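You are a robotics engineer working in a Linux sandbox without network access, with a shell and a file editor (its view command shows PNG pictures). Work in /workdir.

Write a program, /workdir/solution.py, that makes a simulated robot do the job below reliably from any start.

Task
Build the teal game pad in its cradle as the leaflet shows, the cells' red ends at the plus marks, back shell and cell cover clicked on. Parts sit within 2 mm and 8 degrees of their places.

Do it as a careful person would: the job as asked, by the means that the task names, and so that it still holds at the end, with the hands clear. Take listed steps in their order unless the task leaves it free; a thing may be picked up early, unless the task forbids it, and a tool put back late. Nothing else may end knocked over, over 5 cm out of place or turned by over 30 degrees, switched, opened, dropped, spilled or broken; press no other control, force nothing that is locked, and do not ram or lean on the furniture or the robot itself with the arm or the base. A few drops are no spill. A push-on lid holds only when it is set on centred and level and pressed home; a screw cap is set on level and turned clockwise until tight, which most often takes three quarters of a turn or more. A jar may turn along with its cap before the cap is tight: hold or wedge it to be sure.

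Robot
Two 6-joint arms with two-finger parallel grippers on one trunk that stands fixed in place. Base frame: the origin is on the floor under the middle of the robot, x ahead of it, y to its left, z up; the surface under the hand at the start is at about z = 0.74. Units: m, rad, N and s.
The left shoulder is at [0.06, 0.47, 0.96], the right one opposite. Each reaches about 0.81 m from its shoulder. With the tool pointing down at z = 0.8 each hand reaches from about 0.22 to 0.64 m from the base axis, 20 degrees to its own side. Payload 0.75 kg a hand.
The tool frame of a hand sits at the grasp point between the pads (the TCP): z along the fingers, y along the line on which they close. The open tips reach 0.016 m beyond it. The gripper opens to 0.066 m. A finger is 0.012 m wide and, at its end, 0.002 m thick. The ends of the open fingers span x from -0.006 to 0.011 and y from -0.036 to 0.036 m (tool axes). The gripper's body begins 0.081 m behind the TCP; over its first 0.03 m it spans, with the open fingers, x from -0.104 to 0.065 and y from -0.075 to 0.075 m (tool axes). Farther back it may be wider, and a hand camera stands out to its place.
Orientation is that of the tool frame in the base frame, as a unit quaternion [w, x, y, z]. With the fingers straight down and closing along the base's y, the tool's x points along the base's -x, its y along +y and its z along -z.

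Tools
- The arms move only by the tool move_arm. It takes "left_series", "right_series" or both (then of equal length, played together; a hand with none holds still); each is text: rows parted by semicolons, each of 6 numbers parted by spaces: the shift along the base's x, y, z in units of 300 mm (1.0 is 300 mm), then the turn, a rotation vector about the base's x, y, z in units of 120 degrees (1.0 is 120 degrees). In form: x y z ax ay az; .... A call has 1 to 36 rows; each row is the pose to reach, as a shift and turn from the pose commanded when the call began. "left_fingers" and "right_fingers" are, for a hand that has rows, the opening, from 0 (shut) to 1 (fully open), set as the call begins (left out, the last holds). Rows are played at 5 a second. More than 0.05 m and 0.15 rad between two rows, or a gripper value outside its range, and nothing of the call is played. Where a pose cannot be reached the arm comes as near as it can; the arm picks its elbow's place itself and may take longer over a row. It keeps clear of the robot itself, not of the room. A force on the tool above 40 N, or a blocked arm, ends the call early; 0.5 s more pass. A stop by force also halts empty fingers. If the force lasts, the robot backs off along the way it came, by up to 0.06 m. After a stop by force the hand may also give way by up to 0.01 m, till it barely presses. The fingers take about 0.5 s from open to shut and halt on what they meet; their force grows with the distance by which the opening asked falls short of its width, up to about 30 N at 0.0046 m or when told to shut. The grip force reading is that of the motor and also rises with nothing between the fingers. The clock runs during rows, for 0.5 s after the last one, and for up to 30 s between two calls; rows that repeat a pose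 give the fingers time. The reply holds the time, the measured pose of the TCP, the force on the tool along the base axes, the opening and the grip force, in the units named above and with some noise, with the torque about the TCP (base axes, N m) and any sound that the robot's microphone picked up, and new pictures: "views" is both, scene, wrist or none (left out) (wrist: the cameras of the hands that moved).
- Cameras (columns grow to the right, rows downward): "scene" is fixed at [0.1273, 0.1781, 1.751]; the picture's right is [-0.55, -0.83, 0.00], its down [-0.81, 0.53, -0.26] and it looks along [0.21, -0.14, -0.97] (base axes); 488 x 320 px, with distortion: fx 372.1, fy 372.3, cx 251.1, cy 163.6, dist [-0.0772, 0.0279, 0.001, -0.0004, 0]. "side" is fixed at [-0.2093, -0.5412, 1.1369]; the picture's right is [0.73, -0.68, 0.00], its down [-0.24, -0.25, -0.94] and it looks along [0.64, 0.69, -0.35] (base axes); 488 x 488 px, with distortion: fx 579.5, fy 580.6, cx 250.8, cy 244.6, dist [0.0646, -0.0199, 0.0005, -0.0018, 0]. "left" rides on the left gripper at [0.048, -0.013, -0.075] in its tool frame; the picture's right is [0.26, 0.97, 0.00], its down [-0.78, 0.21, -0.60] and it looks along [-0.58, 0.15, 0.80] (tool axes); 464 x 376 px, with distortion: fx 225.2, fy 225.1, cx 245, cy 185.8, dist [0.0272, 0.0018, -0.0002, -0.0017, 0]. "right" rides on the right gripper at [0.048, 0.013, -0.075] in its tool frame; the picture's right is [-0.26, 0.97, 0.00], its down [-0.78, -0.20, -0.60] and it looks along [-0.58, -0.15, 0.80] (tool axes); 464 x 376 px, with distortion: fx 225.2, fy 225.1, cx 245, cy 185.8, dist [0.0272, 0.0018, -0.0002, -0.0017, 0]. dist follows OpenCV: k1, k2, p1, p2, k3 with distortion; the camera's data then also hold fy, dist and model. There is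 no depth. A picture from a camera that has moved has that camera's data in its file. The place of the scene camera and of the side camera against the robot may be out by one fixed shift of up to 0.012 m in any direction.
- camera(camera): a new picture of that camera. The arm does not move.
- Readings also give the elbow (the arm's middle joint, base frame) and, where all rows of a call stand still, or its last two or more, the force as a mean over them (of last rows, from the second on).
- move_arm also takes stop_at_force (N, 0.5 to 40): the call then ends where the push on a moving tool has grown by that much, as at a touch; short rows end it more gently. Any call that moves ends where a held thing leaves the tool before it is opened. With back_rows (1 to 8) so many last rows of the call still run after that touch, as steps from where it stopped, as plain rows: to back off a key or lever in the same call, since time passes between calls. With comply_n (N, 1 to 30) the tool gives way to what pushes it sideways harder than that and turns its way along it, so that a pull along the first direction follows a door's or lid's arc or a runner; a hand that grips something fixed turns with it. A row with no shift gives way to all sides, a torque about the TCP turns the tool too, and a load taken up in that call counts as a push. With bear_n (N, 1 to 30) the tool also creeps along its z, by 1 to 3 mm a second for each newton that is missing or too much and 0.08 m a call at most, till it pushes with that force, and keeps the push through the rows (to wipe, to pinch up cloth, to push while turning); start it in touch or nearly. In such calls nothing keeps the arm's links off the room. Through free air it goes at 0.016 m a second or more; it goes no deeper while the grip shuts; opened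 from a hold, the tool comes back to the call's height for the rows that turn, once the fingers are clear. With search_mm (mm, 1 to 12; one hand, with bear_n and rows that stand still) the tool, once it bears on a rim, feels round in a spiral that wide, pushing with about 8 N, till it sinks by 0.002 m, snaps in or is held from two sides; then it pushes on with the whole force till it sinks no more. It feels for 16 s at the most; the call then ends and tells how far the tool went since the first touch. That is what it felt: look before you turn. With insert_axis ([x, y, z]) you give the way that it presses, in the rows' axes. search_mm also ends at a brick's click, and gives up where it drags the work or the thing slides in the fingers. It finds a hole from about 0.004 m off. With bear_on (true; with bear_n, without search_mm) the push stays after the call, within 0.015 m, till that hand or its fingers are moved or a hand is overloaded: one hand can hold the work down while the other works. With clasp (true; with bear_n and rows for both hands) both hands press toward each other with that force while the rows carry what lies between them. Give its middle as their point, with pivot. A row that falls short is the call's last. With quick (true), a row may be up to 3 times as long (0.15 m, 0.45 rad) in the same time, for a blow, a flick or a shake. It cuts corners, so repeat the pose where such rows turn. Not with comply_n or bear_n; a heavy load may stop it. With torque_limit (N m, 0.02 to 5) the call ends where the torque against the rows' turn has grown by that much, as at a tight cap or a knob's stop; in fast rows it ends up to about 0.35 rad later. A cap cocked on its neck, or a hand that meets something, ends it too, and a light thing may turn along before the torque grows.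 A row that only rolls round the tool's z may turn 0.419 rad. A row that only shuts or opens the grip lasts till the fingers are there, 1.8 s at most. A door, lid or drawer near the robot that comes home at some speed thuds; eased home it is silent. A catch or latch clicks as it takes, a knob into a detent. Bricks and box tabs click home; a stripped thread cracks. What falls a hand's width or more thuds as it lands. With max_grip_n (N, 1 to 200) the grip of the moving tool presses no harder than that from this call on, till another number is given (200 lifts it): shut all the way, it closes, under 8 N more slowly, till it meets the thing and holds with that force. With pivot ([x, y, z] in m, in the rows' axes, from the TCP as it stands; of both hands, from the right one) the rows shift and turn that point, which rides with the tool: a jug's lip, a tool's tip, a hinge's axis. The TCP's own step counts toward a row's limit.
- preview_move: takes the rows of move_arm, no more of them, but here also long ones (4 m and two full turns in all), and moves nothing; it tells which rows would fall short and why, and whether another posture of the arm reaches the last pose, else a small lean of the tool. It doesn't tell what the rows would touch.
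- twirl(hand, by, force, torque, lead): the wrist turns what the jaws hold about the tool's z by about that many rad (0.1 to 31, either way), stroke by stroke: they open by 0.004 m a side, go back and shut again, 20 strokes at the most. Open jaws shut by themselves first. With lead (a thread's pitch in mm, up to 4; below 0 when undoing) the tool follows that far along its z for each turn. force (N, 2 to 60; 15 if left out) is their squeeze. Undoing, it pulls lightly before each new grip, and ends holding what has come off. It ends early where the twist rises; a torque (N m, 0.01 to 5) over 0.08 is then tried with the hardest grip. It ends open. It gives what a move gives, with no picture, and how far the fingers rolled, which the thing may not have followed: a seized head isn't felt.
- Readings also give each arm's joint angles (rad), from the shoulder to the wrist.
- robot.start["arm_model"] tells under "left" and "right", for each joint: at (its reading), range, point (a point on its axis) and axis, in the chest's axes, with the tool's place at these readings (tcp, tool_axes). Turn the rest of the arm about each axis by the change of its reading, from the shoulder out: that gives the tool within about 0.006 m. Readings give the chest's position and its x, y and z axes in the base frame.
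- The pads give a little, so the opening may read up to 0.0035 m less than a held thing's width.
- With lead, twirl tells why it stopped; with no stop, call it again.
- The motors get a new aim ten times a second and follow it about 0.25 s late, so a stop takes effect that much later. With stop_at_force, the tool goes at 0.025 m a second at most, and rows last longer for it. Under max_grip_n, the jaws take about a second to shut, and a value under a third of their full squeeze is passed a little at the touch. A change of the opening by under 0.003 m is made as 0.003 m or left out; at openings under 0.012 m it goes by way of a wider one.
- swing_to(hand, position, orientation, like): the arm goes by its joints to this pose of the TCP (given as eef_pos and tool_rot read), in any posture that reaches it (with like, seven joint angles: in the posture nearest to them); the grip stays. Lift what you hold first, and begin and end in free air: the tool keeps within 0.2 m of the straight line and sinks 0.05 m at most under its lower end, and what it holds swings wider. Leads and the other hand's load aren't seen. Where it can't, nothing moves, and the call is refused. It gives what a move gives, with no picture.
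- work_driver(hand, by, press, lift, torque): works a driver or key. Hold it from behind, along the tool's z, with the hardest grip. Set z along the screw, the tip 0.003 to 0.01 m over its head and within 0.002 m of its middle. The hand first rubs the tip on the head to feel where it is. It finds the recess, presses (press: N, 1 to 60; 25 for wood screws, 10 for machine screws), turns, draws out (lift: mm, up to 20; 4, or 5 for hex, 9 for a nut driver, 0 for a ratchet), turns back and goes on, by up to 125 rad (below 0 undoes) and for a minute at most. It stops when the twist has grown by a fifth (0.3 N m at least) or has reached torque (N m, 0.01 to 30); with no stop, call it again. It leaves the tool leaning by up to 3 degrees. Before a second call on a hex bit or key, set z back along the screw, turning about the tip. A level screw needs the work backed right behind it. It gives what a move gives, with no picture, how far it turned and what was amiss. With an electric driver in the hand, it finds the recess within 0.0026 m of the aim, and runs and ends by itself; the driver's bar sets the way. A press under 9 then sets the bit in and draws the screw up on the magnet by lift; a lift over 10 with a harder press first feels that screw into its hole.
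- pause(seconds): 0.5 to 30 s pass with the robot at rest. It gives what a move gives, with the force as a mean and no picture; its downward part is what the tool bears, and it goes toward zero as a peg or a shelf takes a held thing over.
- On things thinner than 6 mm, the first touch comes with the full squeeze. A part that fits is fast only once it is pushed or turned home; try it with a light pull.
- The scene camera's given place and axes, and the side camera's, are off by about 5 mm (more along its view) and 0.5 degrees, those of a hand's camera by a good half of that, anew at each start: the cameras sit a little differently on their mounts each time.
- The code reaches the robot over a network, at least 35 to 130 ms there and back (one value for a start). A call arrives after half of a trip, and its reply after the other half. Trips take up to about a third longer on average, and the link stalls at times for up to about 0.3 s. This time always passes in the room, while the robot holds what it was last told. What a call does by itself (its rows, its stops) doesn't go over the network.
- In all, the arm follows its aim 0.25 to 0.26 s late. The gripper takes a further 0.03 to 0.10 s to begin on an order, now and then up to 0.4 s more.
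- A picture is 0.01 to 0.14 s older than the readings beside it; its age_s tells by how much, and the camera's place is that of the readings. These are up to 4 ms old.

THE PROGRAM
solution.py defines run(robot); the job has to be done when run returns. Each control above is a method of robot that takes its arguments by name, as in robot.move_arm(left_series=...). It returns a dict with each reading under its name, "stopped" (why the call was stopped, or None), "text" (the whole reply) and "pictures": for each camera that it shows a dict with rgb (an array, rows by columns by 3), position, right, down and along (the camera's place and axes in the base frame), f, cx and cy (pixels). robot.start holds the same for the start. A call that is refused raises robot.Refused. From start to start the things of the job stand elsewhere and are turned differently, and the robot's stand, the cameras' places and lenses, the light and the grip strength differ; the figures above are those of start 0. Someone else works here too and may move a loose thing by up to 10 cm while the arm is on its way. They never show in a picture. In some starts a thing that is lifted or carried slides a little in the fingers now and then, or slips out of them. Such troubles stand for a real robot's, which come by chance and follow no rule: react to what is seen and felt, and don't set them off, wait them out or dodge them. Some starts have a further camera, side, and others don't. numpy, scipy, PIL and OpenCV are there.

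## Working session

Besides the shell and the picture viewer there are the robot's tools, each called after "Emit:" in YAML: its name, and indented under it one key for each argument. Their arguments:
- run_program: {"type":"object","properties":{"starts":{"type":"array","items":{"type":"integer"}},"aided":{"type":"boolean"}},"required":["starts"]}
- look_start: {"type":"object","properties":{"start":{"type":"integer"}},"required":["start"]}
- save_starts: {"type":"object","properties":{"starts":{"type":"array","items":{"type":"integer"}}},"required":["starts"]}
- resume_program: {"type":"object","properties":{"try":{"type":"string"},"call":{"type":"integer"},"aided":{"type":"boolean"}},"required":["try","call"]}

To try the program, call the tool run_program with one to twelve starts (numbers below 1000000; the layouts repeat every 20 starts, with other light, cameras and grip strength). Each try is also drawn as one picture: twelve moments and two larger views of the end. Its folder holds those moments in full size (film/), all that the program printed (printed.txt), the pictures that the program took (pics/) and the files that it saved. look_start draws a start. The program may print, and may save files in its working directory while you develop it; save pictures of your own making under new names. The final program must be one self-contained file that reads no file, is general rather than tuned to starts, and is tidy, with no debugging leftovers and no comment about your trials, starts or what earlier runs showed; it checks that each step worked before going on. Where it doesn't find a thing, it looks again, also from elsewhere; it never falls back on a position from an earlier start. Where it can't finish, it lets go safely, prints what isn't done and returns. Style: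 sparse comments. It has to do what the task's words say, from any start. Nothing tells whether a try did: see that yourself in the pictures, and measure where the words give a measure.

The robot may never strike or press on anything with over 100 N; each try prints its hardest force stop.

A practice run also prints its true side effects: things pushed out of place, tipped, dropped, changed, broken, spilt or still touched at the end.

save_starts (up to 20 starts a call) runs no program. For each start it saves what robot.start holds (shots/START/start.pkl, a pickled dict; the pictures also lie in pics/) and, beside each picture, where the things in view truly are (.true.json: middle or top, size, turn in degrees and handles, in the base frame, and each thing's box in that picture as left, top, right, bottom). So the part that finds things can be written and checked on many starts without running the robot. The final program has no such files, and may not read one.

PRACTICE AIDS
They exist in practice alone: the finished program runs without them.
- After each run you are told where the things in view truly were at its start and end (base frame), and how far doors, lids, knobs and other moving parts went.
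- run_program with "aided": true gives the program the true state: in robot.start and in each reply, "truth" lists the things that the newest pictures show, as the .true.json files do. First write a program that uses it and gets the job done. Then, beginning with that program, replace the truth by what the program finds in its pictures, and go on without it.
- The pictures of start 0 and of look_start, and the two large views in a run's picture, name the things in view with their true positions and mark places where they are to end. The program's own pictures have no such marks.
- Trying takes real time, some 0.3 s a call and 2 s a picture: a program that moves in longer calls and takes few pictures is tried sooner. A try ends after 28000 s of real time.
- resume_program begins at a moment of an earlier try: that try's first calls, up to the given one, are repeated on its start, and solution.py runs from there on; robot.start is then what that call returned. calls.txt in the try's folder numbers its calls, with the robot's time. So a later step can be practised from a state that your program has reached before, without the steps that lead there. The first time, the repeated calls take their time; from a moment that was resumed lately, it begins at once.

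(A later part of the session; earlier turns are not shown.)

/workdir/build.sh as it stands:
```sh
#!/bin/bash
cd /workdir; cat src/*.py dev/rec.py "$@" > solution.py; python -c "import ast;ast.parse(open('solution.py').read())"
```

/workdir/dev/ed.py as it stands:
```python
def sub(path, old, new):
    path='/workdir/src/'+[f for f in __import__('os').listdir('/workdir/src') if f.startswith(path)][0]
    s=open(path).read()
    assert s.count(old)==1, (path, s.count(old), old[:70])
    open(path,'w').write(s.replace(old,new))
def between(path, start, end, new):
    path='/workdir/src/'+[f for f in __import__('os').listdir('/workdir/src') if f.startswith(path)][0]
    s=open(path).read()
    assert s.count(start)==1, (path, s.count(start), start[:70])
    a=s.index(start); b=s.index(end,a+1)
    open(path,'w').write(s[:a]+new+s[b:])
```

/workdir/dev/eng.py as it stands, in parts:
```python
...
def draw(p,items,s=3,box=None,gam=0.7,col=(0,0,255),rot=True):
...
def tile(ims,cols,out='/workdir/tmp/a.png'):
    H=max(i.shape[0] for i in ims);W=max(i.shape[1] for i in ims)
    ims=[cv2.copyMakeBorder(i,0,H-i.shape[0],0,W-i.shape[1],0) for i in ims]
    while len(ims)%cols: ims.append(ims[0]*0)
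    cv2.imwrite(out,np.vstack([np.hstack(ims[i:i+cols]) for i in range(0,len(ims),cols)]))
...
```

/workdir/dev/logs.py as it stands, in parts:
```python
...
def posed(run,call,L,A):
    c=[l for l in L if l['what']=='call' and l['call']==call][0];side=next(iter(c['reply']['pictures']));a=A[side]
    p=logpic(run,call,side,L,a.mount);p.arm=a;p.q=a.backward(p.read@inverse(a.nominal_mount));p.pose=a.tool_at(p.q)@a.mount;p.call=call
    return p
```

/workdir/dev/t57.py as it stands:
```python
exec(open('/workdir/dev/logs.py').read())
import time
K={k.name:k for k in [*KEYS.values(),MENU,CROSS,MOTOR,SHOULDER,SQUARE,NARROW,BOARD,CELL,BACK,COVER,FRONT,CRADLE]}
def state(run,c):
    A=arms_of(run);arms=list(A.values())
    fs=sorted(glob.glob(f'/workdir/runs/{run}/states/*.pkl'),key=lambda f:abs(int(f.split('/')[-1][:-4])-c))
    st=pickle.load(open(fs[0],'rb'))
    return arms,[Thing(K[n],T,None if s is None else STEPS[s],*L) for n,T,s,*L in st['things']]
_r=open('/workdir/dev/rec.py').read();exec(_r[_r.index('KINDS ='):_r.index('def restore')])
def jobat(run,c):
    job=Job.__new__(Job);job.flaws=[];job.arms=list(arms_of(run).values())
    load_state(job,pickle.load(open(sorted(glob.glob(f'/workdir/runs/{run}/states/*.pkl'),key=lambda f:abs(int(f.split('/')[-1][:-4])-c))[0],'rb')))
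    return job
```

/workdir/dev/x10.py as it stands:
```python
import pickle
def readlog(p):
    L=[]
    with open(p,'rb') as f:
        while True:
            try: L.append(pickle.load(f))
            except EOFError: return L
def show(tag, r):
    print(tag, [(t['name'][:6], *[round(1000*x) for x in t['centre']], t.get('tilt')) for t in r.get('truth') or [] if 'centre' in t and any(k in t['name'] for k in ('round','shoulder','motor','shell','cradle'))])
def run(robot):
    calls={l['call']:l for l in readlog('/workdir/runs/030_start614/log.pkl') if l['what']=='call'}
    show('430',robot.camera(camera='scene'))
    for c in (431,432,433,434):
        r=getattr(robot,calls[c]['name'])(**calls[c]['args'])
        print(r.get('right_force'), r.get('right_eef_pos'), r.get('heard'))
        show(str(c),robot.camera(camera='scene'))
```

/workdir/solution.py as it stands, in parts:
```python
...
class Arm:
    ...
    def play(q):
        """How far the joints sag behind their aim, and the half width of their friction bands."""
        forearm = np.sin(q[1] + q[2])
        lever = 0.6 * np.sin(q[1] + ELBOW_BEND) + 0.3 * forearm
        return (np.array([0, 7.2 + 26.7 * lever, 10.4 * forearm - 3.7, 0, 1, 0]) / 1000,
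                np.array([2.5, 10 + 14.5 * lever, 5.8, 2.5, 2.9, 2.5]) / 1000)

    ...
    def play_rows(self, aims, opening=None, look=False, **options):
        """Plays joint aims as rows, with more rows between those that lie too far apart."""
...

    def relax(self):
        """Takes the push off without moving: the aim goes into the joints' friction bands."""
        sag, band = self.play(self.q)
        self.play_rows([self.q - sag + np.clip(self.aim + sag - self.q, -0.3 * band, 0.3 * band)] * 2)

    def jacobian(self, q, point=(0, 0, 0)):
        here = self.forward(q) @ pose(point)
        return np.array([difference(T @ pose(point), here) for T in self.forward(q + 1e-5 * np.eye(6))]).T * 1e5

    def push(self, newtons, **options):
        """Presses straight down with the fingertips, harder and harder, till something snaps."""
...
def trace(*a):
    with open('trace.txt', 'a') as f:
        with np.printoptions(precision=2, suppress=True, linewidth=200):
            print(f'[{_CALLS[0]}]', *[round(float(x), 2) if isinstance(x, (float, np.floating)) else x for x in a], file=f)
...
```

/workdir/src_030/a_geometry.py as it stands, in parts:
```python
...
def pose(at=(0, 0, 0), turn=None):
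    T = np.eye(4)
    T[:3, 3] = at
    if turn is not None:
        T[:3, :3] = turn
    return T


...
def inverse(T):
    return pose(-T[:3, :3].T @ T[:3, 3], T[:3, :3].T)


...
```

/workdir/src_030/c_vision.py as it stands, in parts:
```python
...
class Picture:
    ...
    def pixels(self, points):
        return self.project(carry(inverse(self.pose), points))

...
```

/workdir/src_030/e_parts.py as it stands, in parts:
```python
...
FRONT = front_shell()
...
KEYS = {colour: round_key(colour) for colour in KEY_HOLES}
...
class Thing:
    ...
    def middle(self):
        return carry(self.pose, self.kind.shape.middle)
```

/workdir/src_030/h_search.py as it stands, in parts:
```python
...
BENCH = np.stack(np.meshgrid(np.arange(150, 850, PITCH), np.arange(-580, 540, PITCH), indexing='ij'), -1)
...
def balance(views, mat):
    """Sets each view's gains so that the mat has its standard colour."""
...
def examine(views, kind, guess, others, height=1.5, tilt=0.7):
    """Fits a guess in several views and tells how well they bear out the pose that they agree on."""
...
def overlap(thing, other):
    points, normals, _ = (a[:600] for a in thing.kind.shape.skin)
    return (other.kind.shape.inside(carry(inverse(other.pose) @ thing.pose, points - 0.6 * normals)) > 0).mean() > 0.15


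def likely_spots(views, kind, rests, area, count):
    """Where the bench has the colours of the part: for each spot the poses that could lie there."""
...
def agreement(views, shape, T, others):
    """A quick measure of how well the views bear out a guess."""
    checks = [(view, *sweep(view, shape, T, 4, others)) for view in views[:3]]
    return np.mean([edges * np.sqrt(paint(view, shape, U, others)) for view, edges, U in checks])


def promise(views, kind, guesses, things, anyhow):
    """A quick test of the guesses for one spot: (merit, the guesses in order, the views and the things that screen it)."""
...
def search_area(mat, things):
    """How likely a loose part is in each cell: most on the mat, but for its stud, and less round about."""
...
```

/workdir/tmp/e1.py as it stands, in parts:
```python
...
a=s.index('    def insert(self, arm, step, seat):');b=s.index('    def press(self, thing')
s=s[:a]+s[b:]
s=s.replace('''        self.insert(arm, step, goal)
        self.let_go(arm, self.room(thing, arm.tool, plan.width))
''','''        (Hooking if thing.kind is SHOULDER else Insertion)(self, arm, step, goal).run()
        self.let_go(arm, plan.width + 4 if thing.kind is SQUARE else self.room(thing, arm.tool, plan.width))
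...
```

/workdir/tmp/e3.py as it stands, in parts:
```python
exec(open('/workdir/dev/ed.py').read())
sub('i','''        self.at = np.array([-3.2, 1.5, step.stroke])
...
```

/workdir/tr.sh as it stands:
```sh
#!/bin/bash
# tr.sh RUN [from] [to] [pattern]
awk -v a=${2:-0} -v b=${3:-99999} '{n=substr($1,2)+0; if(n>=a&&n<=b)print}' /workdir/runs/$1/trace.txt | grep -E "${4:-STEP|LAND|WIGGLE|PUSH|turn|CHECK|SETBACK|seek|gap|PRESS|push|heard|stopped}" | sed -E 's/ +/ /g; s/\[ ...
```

```bash
cd /workdir && python - <<'E'
exec(open('dev/ed.py').read())
between('b','    def relax(self):','    def jacobian','''    def relax(self):
        """Takes the push off without moving: the aim goes into the joints' friction bands.

        The shoulder's aim goes to the lower edge, lest the tool rise and take the shell along."""
        sag, band = self.play(self.q)
        lead = np.clip(self.aim + sag - self.q, -0.3 * band, 0.3 * band)
        lead[1] = band[1]
        self.play_rows([self.q - sag + lead] * 2)

''')
s=open('dev/x10.py').read()
s=s.replace("        r=getattr(robot,calls[c]['name'])","""        if c==432: calls[c]['args']['right_series']=';'.join(' '.join(f'{0.23*float(x):.6f}' for x in row.split()) for row in calls[c]['args']['right_series'].split(';'))
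        r=getattr(robot,calls[c]['name'])""")
open('solution.py','w').write(s)
E
python - <<'E'
import re,glob,collections,numpy as np
D=collections.defaultdict(list)
for f in sorted(glob.glob('/workdir/runs/02[789]_start*/trace.txt')+glob.glob('/workdir/runs/030_start*/trace.txt')):
    run=f.split('/')[-2];rev=False;last=None
    for line in open(f):
        if 'REVIEW' in line: rev=True;rc=None
        if 'STEP' in line: rev=False
        m=re.match(r'\[(\d+)\]  CHECK (.*?) (\d\.\d+) ',line)
        if m:
            if rev and rc is None: rc=m[1]
            k=m[2]
            D[k,bool(rev and rc==m[1])].append((float(m[3]),run[4:],m[1]))
for k in sorted(D):
    v=sorted(D[k]);print(k,len(v),'median',np.median([x[0] for x in v]),' '.join(f'{x[0]:.2f}:{x[1][5:]}@{x[2]}' for x in v[:7]))
E
```

```text
('back shell', False) 33 median 0.7 0.58:81@598 0.62:62@660 0.63:66@612 0.64:85@564 0.65:63@549 0.65:79@640 0.66:67@617
('board', False) 24 median 0.71 0.52:70@627 0.53:70@631 0.65:62@553 0.65:79@540 0.67:67@476 0.67:76@507 0.68:68@531
('board', True) 21 median 0.7 0.60:62@627 0.61:70@624 0.64:67@556 0.64:76@573 0.64:79@623 0.66:68@592 0.67:94@759
('cell', False) 45 median 0.76 0.61:69@495 0.62:66@537 0.65:77@544 0.65:80@480 0.66:62@571 0.66:76@524 0.68:66@458
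('cover', False) 19 median 0.71 0.66:67@641 0.68:70@745 0.68:81@690 0.69:63@598 0.70:64@622 0.70:71@628 0.70:78@627
('cross key', False) 28 median 0.665 0.58:68@225 0.58:79@193 0.59:61@244 0.61:68@227 0.61:79@195 0.61:93@326 0.62:68@237
('cross key', True) 22 median 0.69 0.61:79@375 0.65:68@399 0.65:77@421 0.65:94@447 0.65:94@515 0.66:62@448 0.66:76@425
('menu key', False) 58 median 0.625 0.54:614@204 0.54:66@213 0.54:67@172 0.55:61@221 0.56:74@183 0.56:79@173 0.56:94@239
('menu key', True) 40 median 0.64 0.57:66@336 0.59:63@304 0.59:79@375 0.59:81@387 0.60:70@447 0.60:76@425 0.61:66@336
('motor', False) 104 median 0.68 0.51:78@316 0.52:93@387 0.54:614@327 0.55:64@266 0.55:77@353 0.56:61@328 0.57:62@533
('motor', True) 114 median 0.67 0.60:76@573 0.60:79@375 0.60:79@375 0.60:79@514 0.60:79@514 0.61:62@627 0.61:76@486
('narrow pad', False) 23 median 0.85 0.73:62@518 0.74:62@520 0.75:67@450 0.76:81@463 0.77:79@504 0.78:64@429 0.78:77@473
('narrow pad', True) 21 median 0.85 0.78:67@460 0.80:62@530 0.81:79@514 0.83:65@493 0.83:76@486 0.83:77@481 0.83:85@428
('orange key', False) 32 median 0.755 0.37:614@450 0.38:614@452 0.39:614@462 0.42:614@464 0.61:62@114 0.62:79@95 0.64:76@116
('orange key', True) 21 median 0.8 0.40:614@447 0.70:79@375 0.71:67@366 0.75:66@336 0.75:68@399 0.75:76@425 0.78:69@364
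('pink key', False) 38 median 0.76 0.72:62@451 0.72:62@69 0.72:68@67 0.72:69@87 0.72:77@79 0.72:79@66 0.73:61@73
('pink key', True) 19 median 0.77 0.69:79@375 0.72:66@336 0.73:77@421 0.74:67@366 0.74:81@387 0.75:68@399 0.75:69@364
('purple key', False) 36 median 0.66 0.26:614@464 0.36:614@469 0.37:614@467 0.53:61@144 0.53:85@119 0.57:79@116 0.58:61@147
('purple key', True) 18 median 0.71 0.62:68@399 0.62:76@425 0.63:79@375 0.65:67@366 0.67:77@421 0.69:66@336 0.70:71@401
('shoulder key', False) 81 median 0.65 0.53:67@330 0.53:94@436 0.54:61@377 0.54:62@411 0.54:94@451 0.55:81@316 0.56:85@338
('shoulder key', True) 80 median 0.68 0.50:62@530 0.53:76@486 0.55:79@514 0.58:62@448 0.59:75@454 0.60:67@460 0.60:67@460
('square pad', False) 49 median 0.86 0.71:62@469 0.71:62@471 0.72:62@497 0.73:79@428 0.74:79@519 0.75:68@464 0.75:79@432
('square pad', True) 41 median 0.85 0.70:62@530 0.71:79@514 0.73:62@530 0.75:67@460 0.78:77@481 0.79:76@486 0.79:94@643
('white key', False) 30 median 0.74 0.64:67@154 0.65:62@185 0.68:61@177 0.68:76@175 0.69:79@133 0.70:81@157 0.71:62@187
('white key', True) 21 median 0.81 0.73:67@366 0.78:79@375 0.79:81@387 0.79:94@447 0.79:94@515 0.80:68@399 0.80:76@425
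```

Emit:
resume_program:
  try: "030_start614"
  call: 430
  aided: true

```text
start 614: the program ran to its end; ended at 1278 s after 9 calls; force stops 0; side effects: none; picture: runs/034_start614/film.png
truly, at the start (base frame, m): orange round key middle [0.492, -0.125, 0.747], turned -23.0 degrees; purple round key middle [0.339, -0.126, 0.747], turned 25.0 degrees; white round key middle [0.424, -0.211, 0.747], turned -45.0 degrees; pink round key middle [0.408, -0.295, 0.747], turned -7.0 degrees; cross key middle [0.604, -0.277, 0.749], turned -133.0 degrees; menu key middle [0.347, 0.085, 0.747], turned 119.0 degrees; menu key middle [0.536, -0.121, 0.747], turned -68.0 degrees; shoulder key middle [0.606, -0.121, 0.747], turned -6.0 degrees; rumble motor middle [0.406, 0.015, 0.752], turned 179.0 degrees; shoulder key middle [0.465, -0.215, 0.747], turned 58.0 degrees; rumble motor middle [0.664, -0.126, 0.752], turned 65.0 degrees; square contact pad middle [0.559, 0.323, 0.756], turned -94.0 degrees; square contact pad middle [0.554, 0.257, 0.756], turned -94.0 degrees; narrow contact pad middle [0.551, 0.205, 0.756], turned -4.0 degrees; circuit board middle [0.645, 0.252, 0.758], turned 47.0 degrees; pad cell middle [0.423, 0.086, 0.747], turned 40.0 degrees
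truly, at the end (base frame, m): orange round key middle [0.54, 0.088, 0.756], turned -128.0 degrees; purple round key middle [0.525, 0.074, 0.756], turned -20.0 degrees; white round key middle [0.511, 0.088, 0.756], turned 103.0 degrees; pink round key middle [0.525, 0.103, 0.756], turned 68.0 degrees; cross key middle [0.525, 0.002, 0.758], turned 0.0 degrees; menu key middle [0.515, 0.057, 0.757], turned -90.0 degrees; menu key middle [0.515, 0.033, 0.757], turned -90.0 degrees; shoulder key middle [0.556, -0.001, 0.764], turned -90.0 degrees; rumble motor middle [0.526, 0.12, 0.767], turned 103.0 degrees; shoulder key middle [0.557, 0.091, 0.764], turned -90.0 degrees; rumble motor middle [0.524, -0.03, 0.768], turned 92.0 degrees; square contact pad middle [0.559, 0.323, 0.756], turned -94.0 degrees; square contact pad middle [0.554, 0.257, 0.756], turned -94.0 degrees; narrow contact pad middle [0.551, 0.205, 0.756], turned -4.0 degrees; circuit board middle [0.645, 0.252, 0.758], turned 47.0 degrees; pad cell middle [0.423, 0.086, 0.747], turned 40.0 degrees
430 [('orange', 540, 89, 756, 0), ('purple', 525, 74, 756, 0), ('white ', 511, 88, 756, 0), ('pink r', 525, 103, 756, 0), ('should', 557, -1, 770, 7), ('rumble', 526, 120, 767, 0), ('should', 557, 92, 764, 5), ('rumble', 525, -29, 768, 7)]
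[0.8, -0.6, 4.1] [0.5515, 0.0008, 0.7827] None
431 [('orange', 540, 89, 757, 0), ('purple', 525, 74, 757, 0), ('white ', 511, 88, 757, 0), ('pink r', 525, 103, 757, 0), ('should', 557, -1, 767, 7), ('rumble', 526, 120, 767, 0), ('should', 557, 92, 764, 5), ('rumble', 525, -29, 768, 7)]
[-8.9, -10.3, 2.2] [0.5509, 0.0004, 0.7828] None
432 [('orange', 540, 88, 756, 0), ('purple', 525, 74, 756, 0), ('white ', 511, 88, 756, 0), ('pink r', 525, 103, 756, 0), ('should', 557, -2, 767, 7), ('rumble', 526, 120, 767, 0), ('should', 557, 91, 764, 5), ('rumble', 524, -30, 768, 7)]
[-2.2, -2.0, 0.3] [0.5506, 0.0004, 0.7823] None
433 [('orange', 540, 88, 756, 0), ('purple', 525, 74, 756, 0), ('white ', 511, 88, 756, 0), ('pink r', 525, 103, 756, 0), ('should', 556, -1, 764, 5), ('rumble', 525, 120, 767, 0), ('should', 557, 91, 764, 5), ('rumble', 524, -29, 768, 7)]
[3.7, 3.8, -4.0] [0.5506, -0.0003, 0.8069] None
434 [('orange', 540, 88, 756, 0), ('purple', 525, 74, 756, 0), ('white ', 511, 88, 756, 0), ('pink r', 525, 103, 756, 0), ('should', 556, -1, 764, 4), ('rumble', 526, 120, 767, 0), ('should', 557, 91, 764, 4), ('rumble', 524, -30, 768, 7)]
```

```bash
cd /workdir && ./build.sh; python - <<'E'
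import re,glob,collections,numpy as np
for f in sorted(glob.glob('/workdir/runs/02[789]_start*/trace.txt')+glob.glob('/workdir/runs/030_start*/trace.txt')):
    run=f.split('/')[-2];rev=False;out=[];cur=None
    for line in open(f):
        if 'REVIEW' in line: rev=True;out.append('|')
        if 'STEP' in line: rev=False
        m=re.match(r'\[(\d+)\] STEP motor (\w+) \S+ seat lean \S+ (\S+)',line)
        if m: out.append(f'{m[2][0].upper()}{float(m[3]):.0f}:')
        if 'PRESS motor' in line: out.append('P')
        m=re.match(r'\[(\d+)\]  CHECK motor (\d\.\d+) \[(.*?)\]',line)
        if m:
            e=np.array(m[3].split(),float);out.append(f'{np.hypot(*e[3:5]):.0f}/{e[2]:.1f}')
    print(run[9:],*out)
E
W=170 ./tr.sh 030_start614 304 370 '.' | grep -v "base\|held\|see"
```

```text
61 L18: 2/1.7 3/2.2 P 2/0.1 R6: 5/0.4 1/0.2
62 L12: 4/1.2 1/2.0 P 2/0.2 R12: 3/-0.5 | 0/-0.6 5/-1.0 | 2/-0.7 2/-0.4 | 0/-0.5 2/-0.4
63 R24: 6/-1.1 3/-1.3 R6: 1/0.3 | 1/-0.6 1/-0.0 | 2/-0.8 0/-0.4 | 3/0.5 1/-0.1
64 L6: 2/-0.7 R6: 1/-0.8 | 3/-0.9 3/0.4 | 5/-0.2 8/0.1 6/-1.0 1/0.3 | 2/-0.6 1/-0.2
65 L18: 6/-0.3 5/-0.4 R6: 1/-0.1 | 4/-0.5 1/-0.4 | 3/-0.2
70 L6: 3/-0.5 R24: 7/-1.9 2/-1.1 | 1/0.4 1/0.1 | 2/0.4 1/-0.2 | | 2/1.3 1/-0.6
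66 R18: 3/0.3 R6: 3/-0.1 | 1/-0.5 0/0.9 | 1/-0.3 1/1.7 | 1/-0.1 2/1.7
67 L6: L6: 3/0.3 R6: 2/-0.7 | 1/-0.7 4/-0.8 | 2/-0.6 2/-0.6 | 3/-0.8 2/-0.3
74
81 L18: 1/-0.4 R6: 1/-0.0 | 2/-0.2 1/-0.5 | 2/-0.1 3/-0.0 | 0/0.2 3/-0.0
85 L18: 2/-1.3 1/-1.1 R6: 2/0.5 | 1/-0.3 1/-0.0 | 1/-0.6 0/-0.5 | 2/-0.5 3/-0.4
93 L6: L6: 4/0.3 R24: 5/-1.4 1/-0.7 | 1/-0.4 2/0.8 | 1/-0.2 2/1.7 8/0.1 6/0.5 P 2/0.3 | 1/0.1 4/0.2
68 R18: 3/2.1 2/1.4 P 5/0.8 6/1.5 P 5/0.3 5/0.3 R6: 2/1.7 2/1.8 P 2/1.1 0/0.3 | 5/-0.4 1/-0.4 | 5/0.8 5/-0.9 | 5/-0.2 1/-0.3
69 L0: 2/-1.1 0/-0.3 L12: 1/-0.5 | 1/-0.5 2/0.1 | 1/-0.5 1/-0.7 | 1/-0.3 2/-1.0
71 L6: 1/1.1 1/1.4 P 1/0.0 R6: 3/0.6 | 1/0.2 2/0.3 | 3/-0.6 2/1.6 4/0.4 | 2/-0.1 3/1.1
72 L6: 2/-0.4 R6: 2/-0.5 | 1/-0.5 1/-0.1 | 1/-0.7 2/-0.6 | 1/-0.6 1/0.5
75 L6: 3/0.5 R18: 4/-1.7 3/-1.1 P 1/-0.6 | 1/0.9 1/-0.0 | 1/0.7 2/0.2 | 2/0.8 1/0.3
94 L12: 5/-1.0 5/-0.6 R36: 5/-1.9 3/-1.3 P 2/-0.3 | | 1/-0.4 1/0.1 | 2/-0.8 2/-0.7 | 0/-0.4 1/-0.4
614 L12: 3/-1.1 3/-0.8 R36: 6/0.5 4/1.5 P 9/0.8 11/0.9 P 6/-0.3 7/1.3 |
76 L6: 1/0.5 R18: 4/-1.4 3/-0.9 | 2/-0.6 2/-0.7 | 2/-0.5 2/-0.0 | 2/0.6 1/0.7
77 L6: 0/-0.2 R18: 8/0.1 6/-0.1 P 4/-0.1 | 1/-0.4 1/-0.4 | 1/-0.1 1/-0.1 | 1/-0.0 1/-0.6
78 L18: 3/-1.5 3/-1.1 P 5/-0.8 3/-0.7 R6: 4/-1.1 2/-0.4 | 1/-0.3 1/-0.2 | 2/-0.1 2/-0.4 | 1/-0.7 2/-0.2
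79 R24: 8/-0.5 2/-0.5 R6: 2/0.6 | 0/-0.5 7/-0.3 | 0/0.4 10/-0.1 8/0.4 2/-0.3 | 1/0.1 1/-0.4
80 L6: 1/0.1 L12: 1/-0.9 1/-0.3 | 1/-0.7 1/-0.4 | 1/-0.2 1/-0.4 | 2/-0.3 1/-0.5
[304] CHECK motor 0.68 [-0.66 -0.46 -0.85 -2.33 2.59 -0.05] [0.84, 0.76, 0.66, 0.64, 0.7]
[304] STEP motor right 5.68 seat lean 36.16 35.72 [668.07 -133.2 751.26] width 13.6 True at [-2.35 0. 12.76]
[310] gap 12.5 13.6 33.2 miss [0.27 0.33 0.3 -0.17 0.22 0.45]
[312] RUN motor [1.09 -1.83 32.44 -0.3 -0.75 -0.21] [-2.99 0.45 1.1]
[313] RUN motor [-0.34 -1.43 16.33 -0.14 0.18 -0.2] [-2.78 0.39 1.4]
[314] RUN motor [-0.1 1.01 12.48 0.12 0.1 0.23] [1.32 -1.22 1.6]
[315] RUN motor [0.03 0.69 7.4 0.01 -0. 0.12] [2.28 -0.33 1.9]
[316] LOWER motor [0.22 -0.02 4.98 -0.07 -0.09 -0.04] [0.26 0.58 2.7]
[318] push 7 0.0 [-0.2 -0.17 -1.92] [-1.36 0.44 9.7]
[319] push 11 0.0 [-0.55 0.01 -3.12] [2.87 -0.88 11.5]
[320] push 15 0.0 [-0.8 -0.47 -3.48] [-2.53 1.39 14.2]
[321] push 19 0.0 [-1.13 -0.19 -3.59] [1.62 0.14 17.3]
[322] DRIVE motor [-0.37 0.42 1.13 -0. -0.12 0.05] [-3.79 1.05 5.2]
[327] CHECK motor 0.54 [-0.2 -1.07 0.54 -4.73 3.66 -0.13] [0.93, 0.88, 0.69]
[330] CHECK motor 0.68 [-0.11 -0.32 1.52 -1.88 3.55 -0.09] [0.86, 0.87, 0.71, 0.71, 0.75]
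[335] PRESS motor right 18.8 1.92
[336] push 7 0.0 [0.09 0.32 -1.68] [-5.27 -0.98 6.7]
[337] push 11 -0.38 [-0.49 0.82 -3.07] [-6.64 -0.4 10.2]
[338] push 15 -1.17 [-0.7 3.68 -3.81] [-8.95 0.92 14.7]
[339] push 19 -2.66 [-1.46 4.39 -5.19] [-6.81 0.44 15.9]
[340] push 23 -3.5 [-1.1 4.35 -5.15] [3.08 0.83 24.6]
[341] push 27 -3.5 [-1.93 4.47 -5.44] [-1.19 1.51 23.6]
[342] push 31 -3.5 [-2.11 4.49 -6.01] [-2.49 0.4 28.3]
[343] push 35 -3.5 [-1.68 3.99 -5.83] [3.99 1.08 31.8]
[347] CHECK motor 0.63 [0.02 -1.6 0.83 8.46 -4.25 0.29] [0.58, 0.79, 0.76]
[350] CHECK motor 0.68 [-0.06 -1.33 0.9 10.14 -3.94 0.21] [0.59, 0.81, 0.76, 0.69, 0.74]
[355] PRESS motor right 20.38 1.51
[356] push 7 0.0 [0.93 0.89 -1.72] [4.04 -0.21 8.]
[357] push 11 0.01 [-0.07 0.82 -2.59] [-4.3 -0.5 7.7]
[358] push 15 -0.08 [-0.43 -0.47 -3.87] [1.71 -0.37 14.2]
[359] push 19 -0.08 [-0.44 -0.3 -3.89] [-2.54 -0.09 14.8]
[360] push 23 -0.08 [-0.44 -0.3 -3.89] [2.1 -1.27 20.2]
[361] push 27 -0.08 [-0.49 -1.29 -3.43] [-2.82 -2.29 19.6]
[362] push 31 -0.08 [-0.45 -1.58 -3.89] [-2.62 -1.93 25.4]
[363] push 35 -0.08 [-0.45 -1.58 -3.89] [-0.37 -1.57 28.9]
[367] CHECK motor 0.67 [1.99 -1.48 -0.35 3.21 -5.24 -0.04] [0.64, 0.75, 0.68]
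[370] CHECK motor 0.69 [0.86 -0.54 1.3 6.48 2.48 -0.01] [0.7, 0.79, 0.55, 0.78, 0.76]
[370] STEP shoulder key right 9.77 relay lean 5.47 6.0 [467.24 -220.59 745.66] width 31.7 True at [0. 3.67 7.52]
```

```bash
cd /workdir && sed -n 80,295p src/h_search.py
```

```text
def plan_view(shape, T):
    """For each colour that the shape shows from above: its cells, its height and the cells round about."""
    points, colours = carry(T, shape.skin[0]), np.array([p.colour for p in shape.prisms])[shape.skin[2] - 1]
    half = int(np.linalg.norm(points[:, :2], axis=1).max() / PITCH) + 6
    top = np.full((2 * half + 1,) * 2, -1)
    order = np.argsort(points[:, 2])
    top[tuple(np.round(points[order, :2] / PITCH).astype(int).T + half)] = order
    near = cv2.dilate((top >= 0).astype(np.uint8), cv2.getStructuringElement(cv2.MORPH_ELLIPSE, (9, 9))) > 0
    return {name: (own, points[top[own], 2].mean(), near & ~own)
            for name in COLOURS if (own := (top >= 0) & (colours[top] == name)).sum() > 0.12 * (top >= 0).sum()}


def screens(things, thing):
    """The shapes and poses of the other things that may hide this one."""
    return [(other.kind.shape, other.pose) for other in things if other is not thing and other.kind is not CRADLE
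            and np.linalg.norm(other.middle - thing.middle) < other.kind.shape.radius + thing.kind.shape.radius + 25]


def paint(picture, shape, T, others=()):
    """How well the picture has the shape's colours where the shape would show."""
    points, normals, numbers = (a[:600] for a in shape.skin)
    eye = carry(inverse(T), picture.pose[:3, 3])
    weight = np.maximum((normals * unit(eye - points)).sum(1), 0) * (0.25 + np.maximum(normals @ T[2, :3], 0) ** 2)
    pixels = picture.pixels(carry(T, points))
    weight *= picture.clear(pixels) & ~shape.hides(points + 0.7 * normals, eye)
    for other, U in others:
        weight *= ~other.hides(carry(inverse(U) @ T, points), carry(inverse(U), picture.pose[:3, 3]))
    colours, names = picture.colours(pixels), np.array([p.colour for p in shape.prisms])[numbers - 1]
    heights = points @ T[2, :3]
    shade = np.where(heights < heights.max() - 0.5, 0.5, 1) * shade_at(eye - points)
    shares = [(np.sqrt(weight[own].sum()), np.average(likeness(colours[own], name, shade[own]), 0, weight[own]))
              for name in COLOURS if weight[own := names == name].sum() > 2]
    return np.average([share for _, share in shares], weights=[size for size, _ in shares]) if shares else 0.0


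def ranked(views, middle, radius, others):
    """The views that show the spot, the best first."""
    points = middle + 0.7 * radius * about(Z, np.arange(8) * np.pi / 4)[..., 0]

    def worth(view):
        eye = view.pose[:3, 3]
        shown = view.clear(view.pixels(points)) & ((points - eye) @ view.pose[:3, 2] > 30)
        for other, U in others:
            shown &= ~other.hides(carry(inverse(U), points), carry(inverse(U), eye))
        return shown.mean() ** 2 * (eye - middle)[2] ** 0.5 / np.linalg.norm(eye - middle) ** 1.5

    worths = np.array([worth(view) for view in views])
    return [views[k] for k in np.argsort(-worths) if worths[k] > 0.3 * worths.max()]


def looseness(kind, T, across, height, tilt, yaw):
    """A prior for a fit that keeps a round part from rolling about its own axis."""
    prior = doubt(across, height, tilt, yaw)
    prior[3:, 3:] += (kind.turns == ROUND or kind is CROSS) * 1e5 * np.outer(T[:3, 2], T[:3, 2])
    return prior


@dataclass
class Find:
    score: float
    thing: Thing
    sightings: list


def examine(views, kind, guess, others, height=1.5, tilt=0.7):
    """Fits a guess in several views and tells how well they bear out the pose that they agree on."""
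    loose, T, information, sightings = looseness(kind, guess, 6, height, tilt, 10), guess, np.zeros((6, 6)), []
    for view in views:
        start = sweep(view, kind.shape, T, 3, others)[1]
        seen = fit(view, kind.shape, start, loose, (3, 2, 1.5, 1), others, T)
        sightings.append(seen)
        weight = trust(seen) * seen.support ** 2
        information += weight
        T = nudged(T, np.linalg.solve(information + 0.1 * loose, weight @ difference(seen.pose, T)))
    tight, scores = looseness(kind, T, 0.5, 0.5, 0.3, 1.5), []
    for view in views:
        seen = fit(view, kind.shape, T, tight, (1.5, 1), others)
        scores.append(seen.support * np.sqrt(paint(view, kind.shape, seen.pose, others)))
    return Find(np.mean(sorted(scores)[len(scores) // 4:]) * min(1, 0.6 + 0.2 * len(scores)), Thing(kind, T), sightings)


def overlap(thing, other):
    points, normals, _ = (a[:600] for a in thing.kind.shape.skin)
    return (other.kind.shape.inside(carry(inverse(other.pose) @ thing.pose, points - 0.6 * normals)) > 0).mean() > 0.15


def likely_spots(views, kind, rests, area, count):
    """Where the bench has the colours of the part: for each spot the poses that could lie there."""
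    shape, images, poses, responses = kind.shape, {}, [], []
    for rest in rests:
        for yaw in np.arange(0, 360 / (kind.turns if abs(rest[2, 2]) > 0.999 else 1), np.clip(300 / shape.radius, 6, 20)):
            poses.append(turned(Z, yaw) @ rest)
            matches = [np.zeros(area.shape, np.float32)]
            for name, (own, height, beside) in plan_view(shape, poses[-1]).items():
                if name not in images:
                    images[name] = mosaic(views, name, kind.level + 0.9 * height)
                matches.append(cv2.filter2D(images[name], -1, own / own.sum() - beside / beside.sum()))
            responses.append(np.clip(255 * area * sum(matches) / max(len(matches) - 1, 1), 0, 255).astype(np.uint8))
    reach = 1 if len(rests) == 1 else round(0.7 * shape.radius / PITCH)
    responses, spots = np.pad(responses, ((0, 0), (reach, reach), (reach, reach))), []
    shifts = PITCH * (np.argwhere(np.ones((2 * reach + 1,) * 2)) - reach)
    for row, column in peaks(responses.max(0)[reach:-reach, reach:-reach] / 255, count, 0.8 * shape.radius):
        there = responses[:, row:row + 2 * reach + 1, column:column + 2 * reach + 1].reshape(len(poses), -1)
        spots.append([shifted(poses[k], np.r_[BENCH[row, column] + shifts[there[k].argmax()], kind.level])
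                      for k in np.flatnonzero(there.max(1) > (0.8 if shape.radius > 20 else 0.55) * there.max())])
    return spots


def leanings(T):
    """Poses in which a flat thing at T may lean on something."""
    for axis, degrees in ((X, 0), (X, 11), (X, -11), (X, 24), (X, -24), (Y, 9), (Y, -9)):
        yield lifted(T @ turned(axis, degrees), (24 if axis is X else 60) * abs(np.sin(np.radians(degrees))))


def settled(thing):
    """The pose nearest to the thing's in which it lies the usual way on its level."""
    kind = thing.kind
    T = turned(Z, heading(thing.pose @ inverse(kind.rests[0]))) @ lifted(kind.rests[0], kind.level)
    return shifted(T, (thing.middle - carry(T, kind.shape.middle)) * (1, 1, 0))


def agreement(views, shape, T, others):
    """A quick measure of how well the views bear out a guess."""
    checks = [(view, *sweep(view, shape, T, 4, others)) for view in views[:3]]
    return np.mean([edges * np.sqrt(paint(view, shape, U, others)) for view, edges, U in checks])


def promise(views, kind, guesses, things, anyhow):
    """A quick test of the guesses for one spot: (merit, the guesses in order, the views and the things that screen it)."""
    shape = kind.shape
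    if anyhow:
        relief = Relief(things, guesses[0][:3, 3])
        guesses = [lifted(T, rise) for T in guesses for rise in dict.fromkeys((relief.footing(shape, T), TABLE - kind.level))]
    thing = Thing(kind, guesses[0])
    if kind is BOARD:
        guesses = [U for T in guesses for U in leanings(T)]
    others = screens(things, thing)
    good = ranked(views, thing.middle, shape.radius, others)[:4]
    if not good:
        return 0.0, [], good, others
    swept = [T for _, T in sorted((sweep(good[0], shape, T, 4 + shape.radius / 8, others) for T in guesses), key=lambda item: -item[0])]
    return agreement(good, shape, swept[0], others), swept, good, others


def search(views, kind, things, area, anyhow=False):
    """The likeliest places of a kind of part, the best first; the area weighs each cell of the bench.

    It looks for parts that lie the usual way on their level, or else for those that lie anyhow and on anything."""
    shape, found = kind.shape, []
    spots = likely_spots(views, kind, kind.rests if anyhow else kind.rests[:1], area, 4 if shape.radius > 60 else 12 if shape.radius > 20 else 40)
    for _, guesses, good, others in sorted((promise(views, kind, spot, things, anyhow) for spot in spots), key=lambda item: -item[0])[:7]:
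        if anyhow:
            guesses = sorted(guesses[:45], key=lambda T: -agreement(good, shape, T, others))
        rivals = []
        for T in guesses[:min(6 + 4 * anyhow, 1 + len(guesses) // 5 + 3 * anyhow)]:
            raised = carry(T, shape.corners)[:, 2].min() > kind.level + 1
            rivals.append(examine(good, kind, T, others, *((8, 8) if raised or kind is BOARD else (1.5, 0.7))))
            if rivals[-1].score < 0.15:
                break
        found += sorted(rivals, key=lambda find: -find.score ** 0.1 * sum(seen.evidence for seen in find.sightings))[:1 if anyhow else None]
    for find in found:
        sunk = max(TABLE - 3.5 - carry(find.thing.pose, shape.corners)[:, 2].min(), 0)
        find.score *= area[bench_cells(find.thing.middle)] * (0.92 if kind.tumble(find.thing.pose) > FALLEN else 1) / (1 + sunk / 8)
    return assign(found, things, lambda kind: len(found))


def assign(finds, things, wanted):
    """The best of the finds that leave each other and the things room, as many of each kind as are wanted."""
    chosen = []
    for find in sorted(finds, key=lambda find: -find.score):
        kind, taken = find.thing.kind, [other.thing for other in chosen]
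        if sum(other.kind is kind for other in taken) < wanted(kind) and not any(
                overlap(find.thing, other) for other in things + taken):
            chosen.append(find)
    return chosen


def search_area(mat, things):
    """How likely a loose part is in each cell: most on the mat, but for its stud, and less round about."""
    x, y = np.moveaxis(BENCH - mat, -1, 0)
    area = np.select([(x < -260) | (x > 300) | (y < -500) | (y > 400) | (BENCH[..., 0] < TRUNK + 12),
                      (x > 210) | (y > 335) | (y < -430), y < -335, np.hypot(x - 180, y + 305) < 9], [0, 0.7, 0.9, 0.65], 1)
    for thing in things:
        if thing.kind is not BOARD:
            area[bench_cells(carry(thing.pose, thing.kind.shape.skin[0]))] = 0
    return area


def find_mat(views):
    """The middle of the blue mat and a map of where it lies bare."""
    bare = mosaic(views, 'mat', TABLE)
    response = cv2.blur(bare, tuple(int(side / PITCH) | 1 for side in MAT[::-1]), borderType=cv2.BORDER_CONSTANT)
    return BENCH[np.unravel_index(response.argmax(), response.shape)], bare


def needed(kind):
    return sum(step.kind is kind for step in STEPS)


def find_parts(views, mat, things, groups):
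    """Finds the parts group by group; the kinds of one group compete for the places."""
    finds = []
    for group in groups:
        known = things + [find.thing for find in finds]
        area = search_area(mat, known)
        rivals = [find for kind in group for find in search(views, kind, known, area) if find.score > 0.25]
        finds += assign(rivals, known, needed)
        for kind in group:  # dev
            trace('found', kind.name, *[f"{f.score:.2f}{'*' if any(f is g for g in finds) else ''}@{f.thing.middle.round().astype(int)}" for f in rivals if f.thing.kind is kind][:needed(kind) + 2])  # dev
    return finds
```

```bash
cd /workdir && sed -n 95,217p src/c_vision.py; ls runs/030_start614/states | sort -n | tr '\n' ' '
```

```text
    crowded &= abs(((shape.points[k[a]] - shape.points[k[b]]) * unit(shape.first + shape.second)[k[a]]).sum(1)) > 0.4
    return np.delete(k, a[crowded])


def edge_frames(picture, T, points, tangents):
    """Camera-frame points, their pixels and the edges' normals in the picture."""
    P = carry(T, points)
    uv = picture.project(P)
    along = unit(picture.project(P + 0.1 * tangents @ T[:3, :3].T) - uv)
    return P, uv, along[:, ::-1] * (1, -1)


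def nearest_edges(picture, uv, normals, spread):
    """For each pixel the offset along its normal to the likeliest edge, and that edge's strength."""
    reach = np.ceil(2.2 * spread + 1.5)
    t = np.arange(-reach, reach + 0.25, 0.5)
    line = uv[:, None] + normals[:, None] * t[:, None]
    side = normals[:, None, ::-1] * (1, -1)
    profile = sum(sample(picture.tones, line + k * side) for k in (-1.2, 0, 1.2)) / 3
    slope = np.linalg.norm(profile[:, 2:] - profile[:, :-2], axis=2)
    left, mid, right = slope[:, :-2], slope[:, 1:-1], slope[:, 2:]
    peaks = (mid >= left) & (mid > right) & picture.clear(line[:, 2:-2], 1)
    worth = peaks * mid ** 2 / (mid ** 2 + 6 ** 2) * mid ** 0.3 * np.exp(-0.5 * (t[2:-2] / spread) ** 2)
    rows, best = np.arange(len(uv)), worth.argmax(1)
    a, b, c = left[rows, best], mid[rows, best], right[rows, best]
    offset = t[2:-2][best] + 0.25 * (a - c) / np.minimum(a - 2 * b + c, -1e-6)
    found = worth[rows, best] > 0
    return np.where(found, offset, 0), b * found


def pixel_motion(picture, T, P, normals):
    """How far a nudge of T moves the points P along their normals, in pixels."""
    across = normals * picture.focal / P[:, 2:]
    by_point = np.c_[across, -(across * P[:, :2]).sum(1) / P[:, 2]]
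    return np.c_[by_point, np.cross(P - T[:3, 3], by_point)]


def edge_equations(picture, T, points, tangents, spread):
    """Residuals in pixels, their weights, and their derivatives by a nudge of T."""
    P, uv, normals = edge_frames(picture, T, points, tangents)
    offset, strength = nearest_edges(picture, uv, normals, spread)
    return offset, strength ** 2 / (strength ** 2 + 5 ** 2), pixel_motion(picture, T, P, normals)


@dataclass
class Sighting:
    """A pose fitted in one picture, with its information matrix, and the share and amount of edges that bear it out."""
    picture: Picture
    pose: np.ndarray
    information: np.ndarray
    support: float
    count: int
    evidence: float = 0.0

    def __post_init__(self):
        self.camera = self.picture.pose.copy()
        self.pose = pose(self.pose[:3, 3], spin(spin_of(self.pose)))


def doubt(across, height, tilt, yaw):
    """An information matrix from standard deviations in mm and degrees."""
    return np.diag(np.r_[across, across, height, np.radians([tilt, tilt, yaw])] ** -2.0)


def both(R):
    return np.kron(np.eye(2), R)


def fit(picture, shape, start, prior, spreads=(4, 2.5, 1.5, 1, 0.8), others=(), mean=None):
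    """Moves the shape from its start till its edges lie on the picture's; all poses are in the base frame."""
    back = inverse(picture.pose)
    axes = both(back[:3, :3])
    T, mean, prior = back @ start, back @ (start if mean is None else mean), axes @ prior @ axes.T
    others = [(other, back @ U) for other, U in others]
    for index, spread in enumerate(spreads):
        if index % 2 == 0:
            k = distinct_edges(picture, shape, T, visible_edges(picture, shape, T, others))
            if len(k) < 12:
                return Sighting(picture, start, np.zeros((6, 6)), 0.0, 0)
            k = k[::len(k) // 600 + 1]
        for _ in range(2):
            offset, weight, J = edge_equations(picture, T, shape.points[k], shape.tangents[k], spread)
            step, pull = np.zeros(6), prior @ difference(mean, T)
            for _ in range(3):
                w = weight / (1 + ((offset - J @ step) / (0.6 * spread + 0.1)) ** 2) ** 2
                H = J.T @ (J * w[:, None])
                step = np.linalg.solve(H + prior, J.T @ (w * offset) + pull)
            T = nudged(T, step)
    merit, uv = weight * np.exp(-0.5 * ((offset - J @ step) / 0.7) ** 2), picture.project(carry(T, shape.points[k]))
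    evidence = ((merit - 0.1) / cKDTree(uv).query_ball_point(uv, 1.8, return_length=True)).sum()
    return Sighting(picture, picture.pose @ T, axes.T @ H @ axes, merit.mean(), len(k), evidence)


def sweep(picture, shape, T, radius, others=()):
    """The level shift of T within the radius at which its edges best meet the picture's: (merit, pose)."""
    back = inverse(picture.pose)
    k = visible_edges(picture, shape, back @ T, [(other, back @ U) for other, U in others])
    if len(k) < 12:
        return 0.0, T
    k = k[::len(k) // 120 + 1]
    P, uv, normals = edge_frames(picture, back @ T, shape.points[k], shape.tangents[k])
    motion = np.stack([picture.project(P + back[:3, axis]) - uv for axis in (0, 1)])
    pitch = 1.5 / np.linalg.norm(motion, axis=2).mean()
    line = np.arange(-(radius // pitch), radius // pitch + 1) * pitch
    shifts = np.stack(np.meshgrid(line, line), -1).reshape(-1, 2)
    shifts = shifts[np.linalg.norm(shifts, axis=1) <= radius]
    at = np.clip(uv + 0.5 + np.tensordot(shifts, motion, 1), 0, picture.size - 1).astype(int)
    direction = np.round(np.arctan2(normals[:, 1], normals[:, 0]) * 8 / np.pi).astype(int) % 8
    column, row = at[..., 0], at[..., 1]
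    merit = np.where(picture.masked[row, column], 50, picture.edge_maps[direction, row, column]).mean(1) / 255
    merit *= 1 - 0.08 * (shifts ** 2).sum(1) / max(radius, 1) ** 2
    best = merit.argmax()
    return merit[best], shifted(T, np.r_[shifts[best], 0])


def squareness(picture, T):
    """How clearly a square shows at the origin of T, as a complex number with four times its turn as the angle."""
    line = np.linspace(-7, 7, 57)
    patch = np.stack([*np.meshgrid(line, line), np.zeros((57, 57))], -1)
    pixels = picture.pixels(carry(T, patch))
    down, across = np.gradient(cv2.GaussianBlur(sample(picture.tones, pixels).mean(2), (0, 0), 1.2))
    slope = (across + 1j * down) * picture.clear(pixels) * (np.linalg.norm(patch, axis=2) < 6.5)
    return (slope ** 4 / (abs(slope) ** 2 + 1e-9)).sum() / ((abs(slope) ** 2).sum() + 1e-9)
52.pkl 64.pkl 87.pkl 101.pkl 119.pkl 147.pkl 160.pkl 178.pkl 218.pkl 231.pkl 251.pkl 278.pkl 304.pkl 370.pkl 384.pkl 407.pkl 437.pkl 469.pkl 470.pkl 516.pkl 533.pkl 551.pkl 
```

```bash
cd /workdir && cat > dev/t106.py <<'E'
exec(open('/workdir/dev/t57.py').read())
def trace(*a): pass
run='030_start614';job=jobat(run,470);L=readlog(run);A={a.side:a for a in job.arms}
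views=[posed(run,c,L,A) for c in (471,472,473)];balance(views,job.mat)
kind=KEYS['purple'];print([(r[2,2].round(2),r[2,3].round(1)) for r in kind.rests],job.last_seen,job.front.pose[:3,3])
near=job.last_seen[kind]
area=search_area(job.mat,[t for t in job.things if t.local is None]);area*=np.linalg.norm(BENCH-near[:2],axis=2)<60
spots=likely_spots(views,kind,kind.rests,area,40)
for spot in spots:
    m,guesses,good,others=promise(views,kind,spot,job.things,True)
    print('spot',len(spot),Thing(kind,spot[0]).middle.round(),round(m,2),len(good))
    guesses=sorted(guesses[:45],key=lambda T:-agreement(good,kind.shape,T,others))
    for T in guesses[:6]:
        f=examine(good,kind,T,others,8,8)
        print('   ',Thing(kind,T).middle.round(),T[:3,2].round(2),'->',round(f.score,2),f.thing.middle.round(1),f.thing.pose[:3,2].round(2),[round(s.support,2) for s in f.sightings],[o.kind.name for o in job.things if overlap(f.thing,o)])
ims=[]
for v in views:
    at=v.pixels(np.array([527,70,762.]));ims.append(draw(v,[(t.kind.shape,inverse(v.pose)@t.pose) for t in job.things if t.kind is FRONT],4,np.r_[at-(45,45),at+(45,45)],.7))
tile(ims,3)
E
python dev/t106.py
```

```text
[(np.float64(1.0), np.float64(0.0)), (np.float64(0.32), np.float64(5.3)), (np.float64(-0.27), np.float64(9.2)), (np.float64(-1.0), np.float64(14.5))] {Kind(name='purple key', shape=<__main__.Shape object at 0x7fb41d315c70>, turns=24, grips=(Grip(centre=(0, 0, 12), across=array([0., 1., 0.]), width=10.9, reach=3, cost=0.0), Grip(centre=(0, 0, 0.5), across=array([0., 1., 0.]), width=11.1, reach=4, cost=3), Grip(centre=(0, 0, 8), across=array([0., 1., 0.]), width=15.1, reach=3, cost=3)), squeeze=30.0, down=(0, 0, -1), level=740.0): array([533.31,  63.27, 756.37])} [531.36  40.07 756.33]
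spot 38 [534.  60. 747.] 0.53 3
    [536.  58. 747.] [ 0.17  0.95 -0.27] -> 0.31 [532.4  56.  748.8] [ 0.12  0.95 -0.29] [0.0, np.float64(0.46), 0.0] ['cradle']
    [533.  59. 762.] [ 0.  0. -1.] -> 0.4 [531.8  58.8 763.1] [-0.08 -0.14 -0.99] [np.float64(0.42), np.float64(0.41), np.float64(0.39)] []
    [533.  59. 763.] [0. 0. 1.] -> 0.4 [532.   58.8 763.2] [0.07 0.16 0.98] [np.float64(0.41), np.float64(0.47), np.float64(0.41)] []
    [536.  59. 747.] [-0.17  0.95 -0.27] -> 0.25 [534.8  57.7 752.6] [-0.18  0.95 -0.26] [np.float64(0.59), np.float64(0.37), np.float64(0.33)] ['front shell']
    [532.  59. 760.] [0.16 0.93 0.32] -> 0.61 [532.7  59.4 760. ] [0.26 0.91 0.33] [np.float64(0.64), np.float64(0.76), np.float64(0.58)] ['front shell']
    [534.  61. 747.] [0. 0. 1.] -> 0.16 [531.6  63.2 737.4] [-0.01  0.23  0.97] [np.float64(0.58), np.float64(0.74), 0.0] ['cradle']
```

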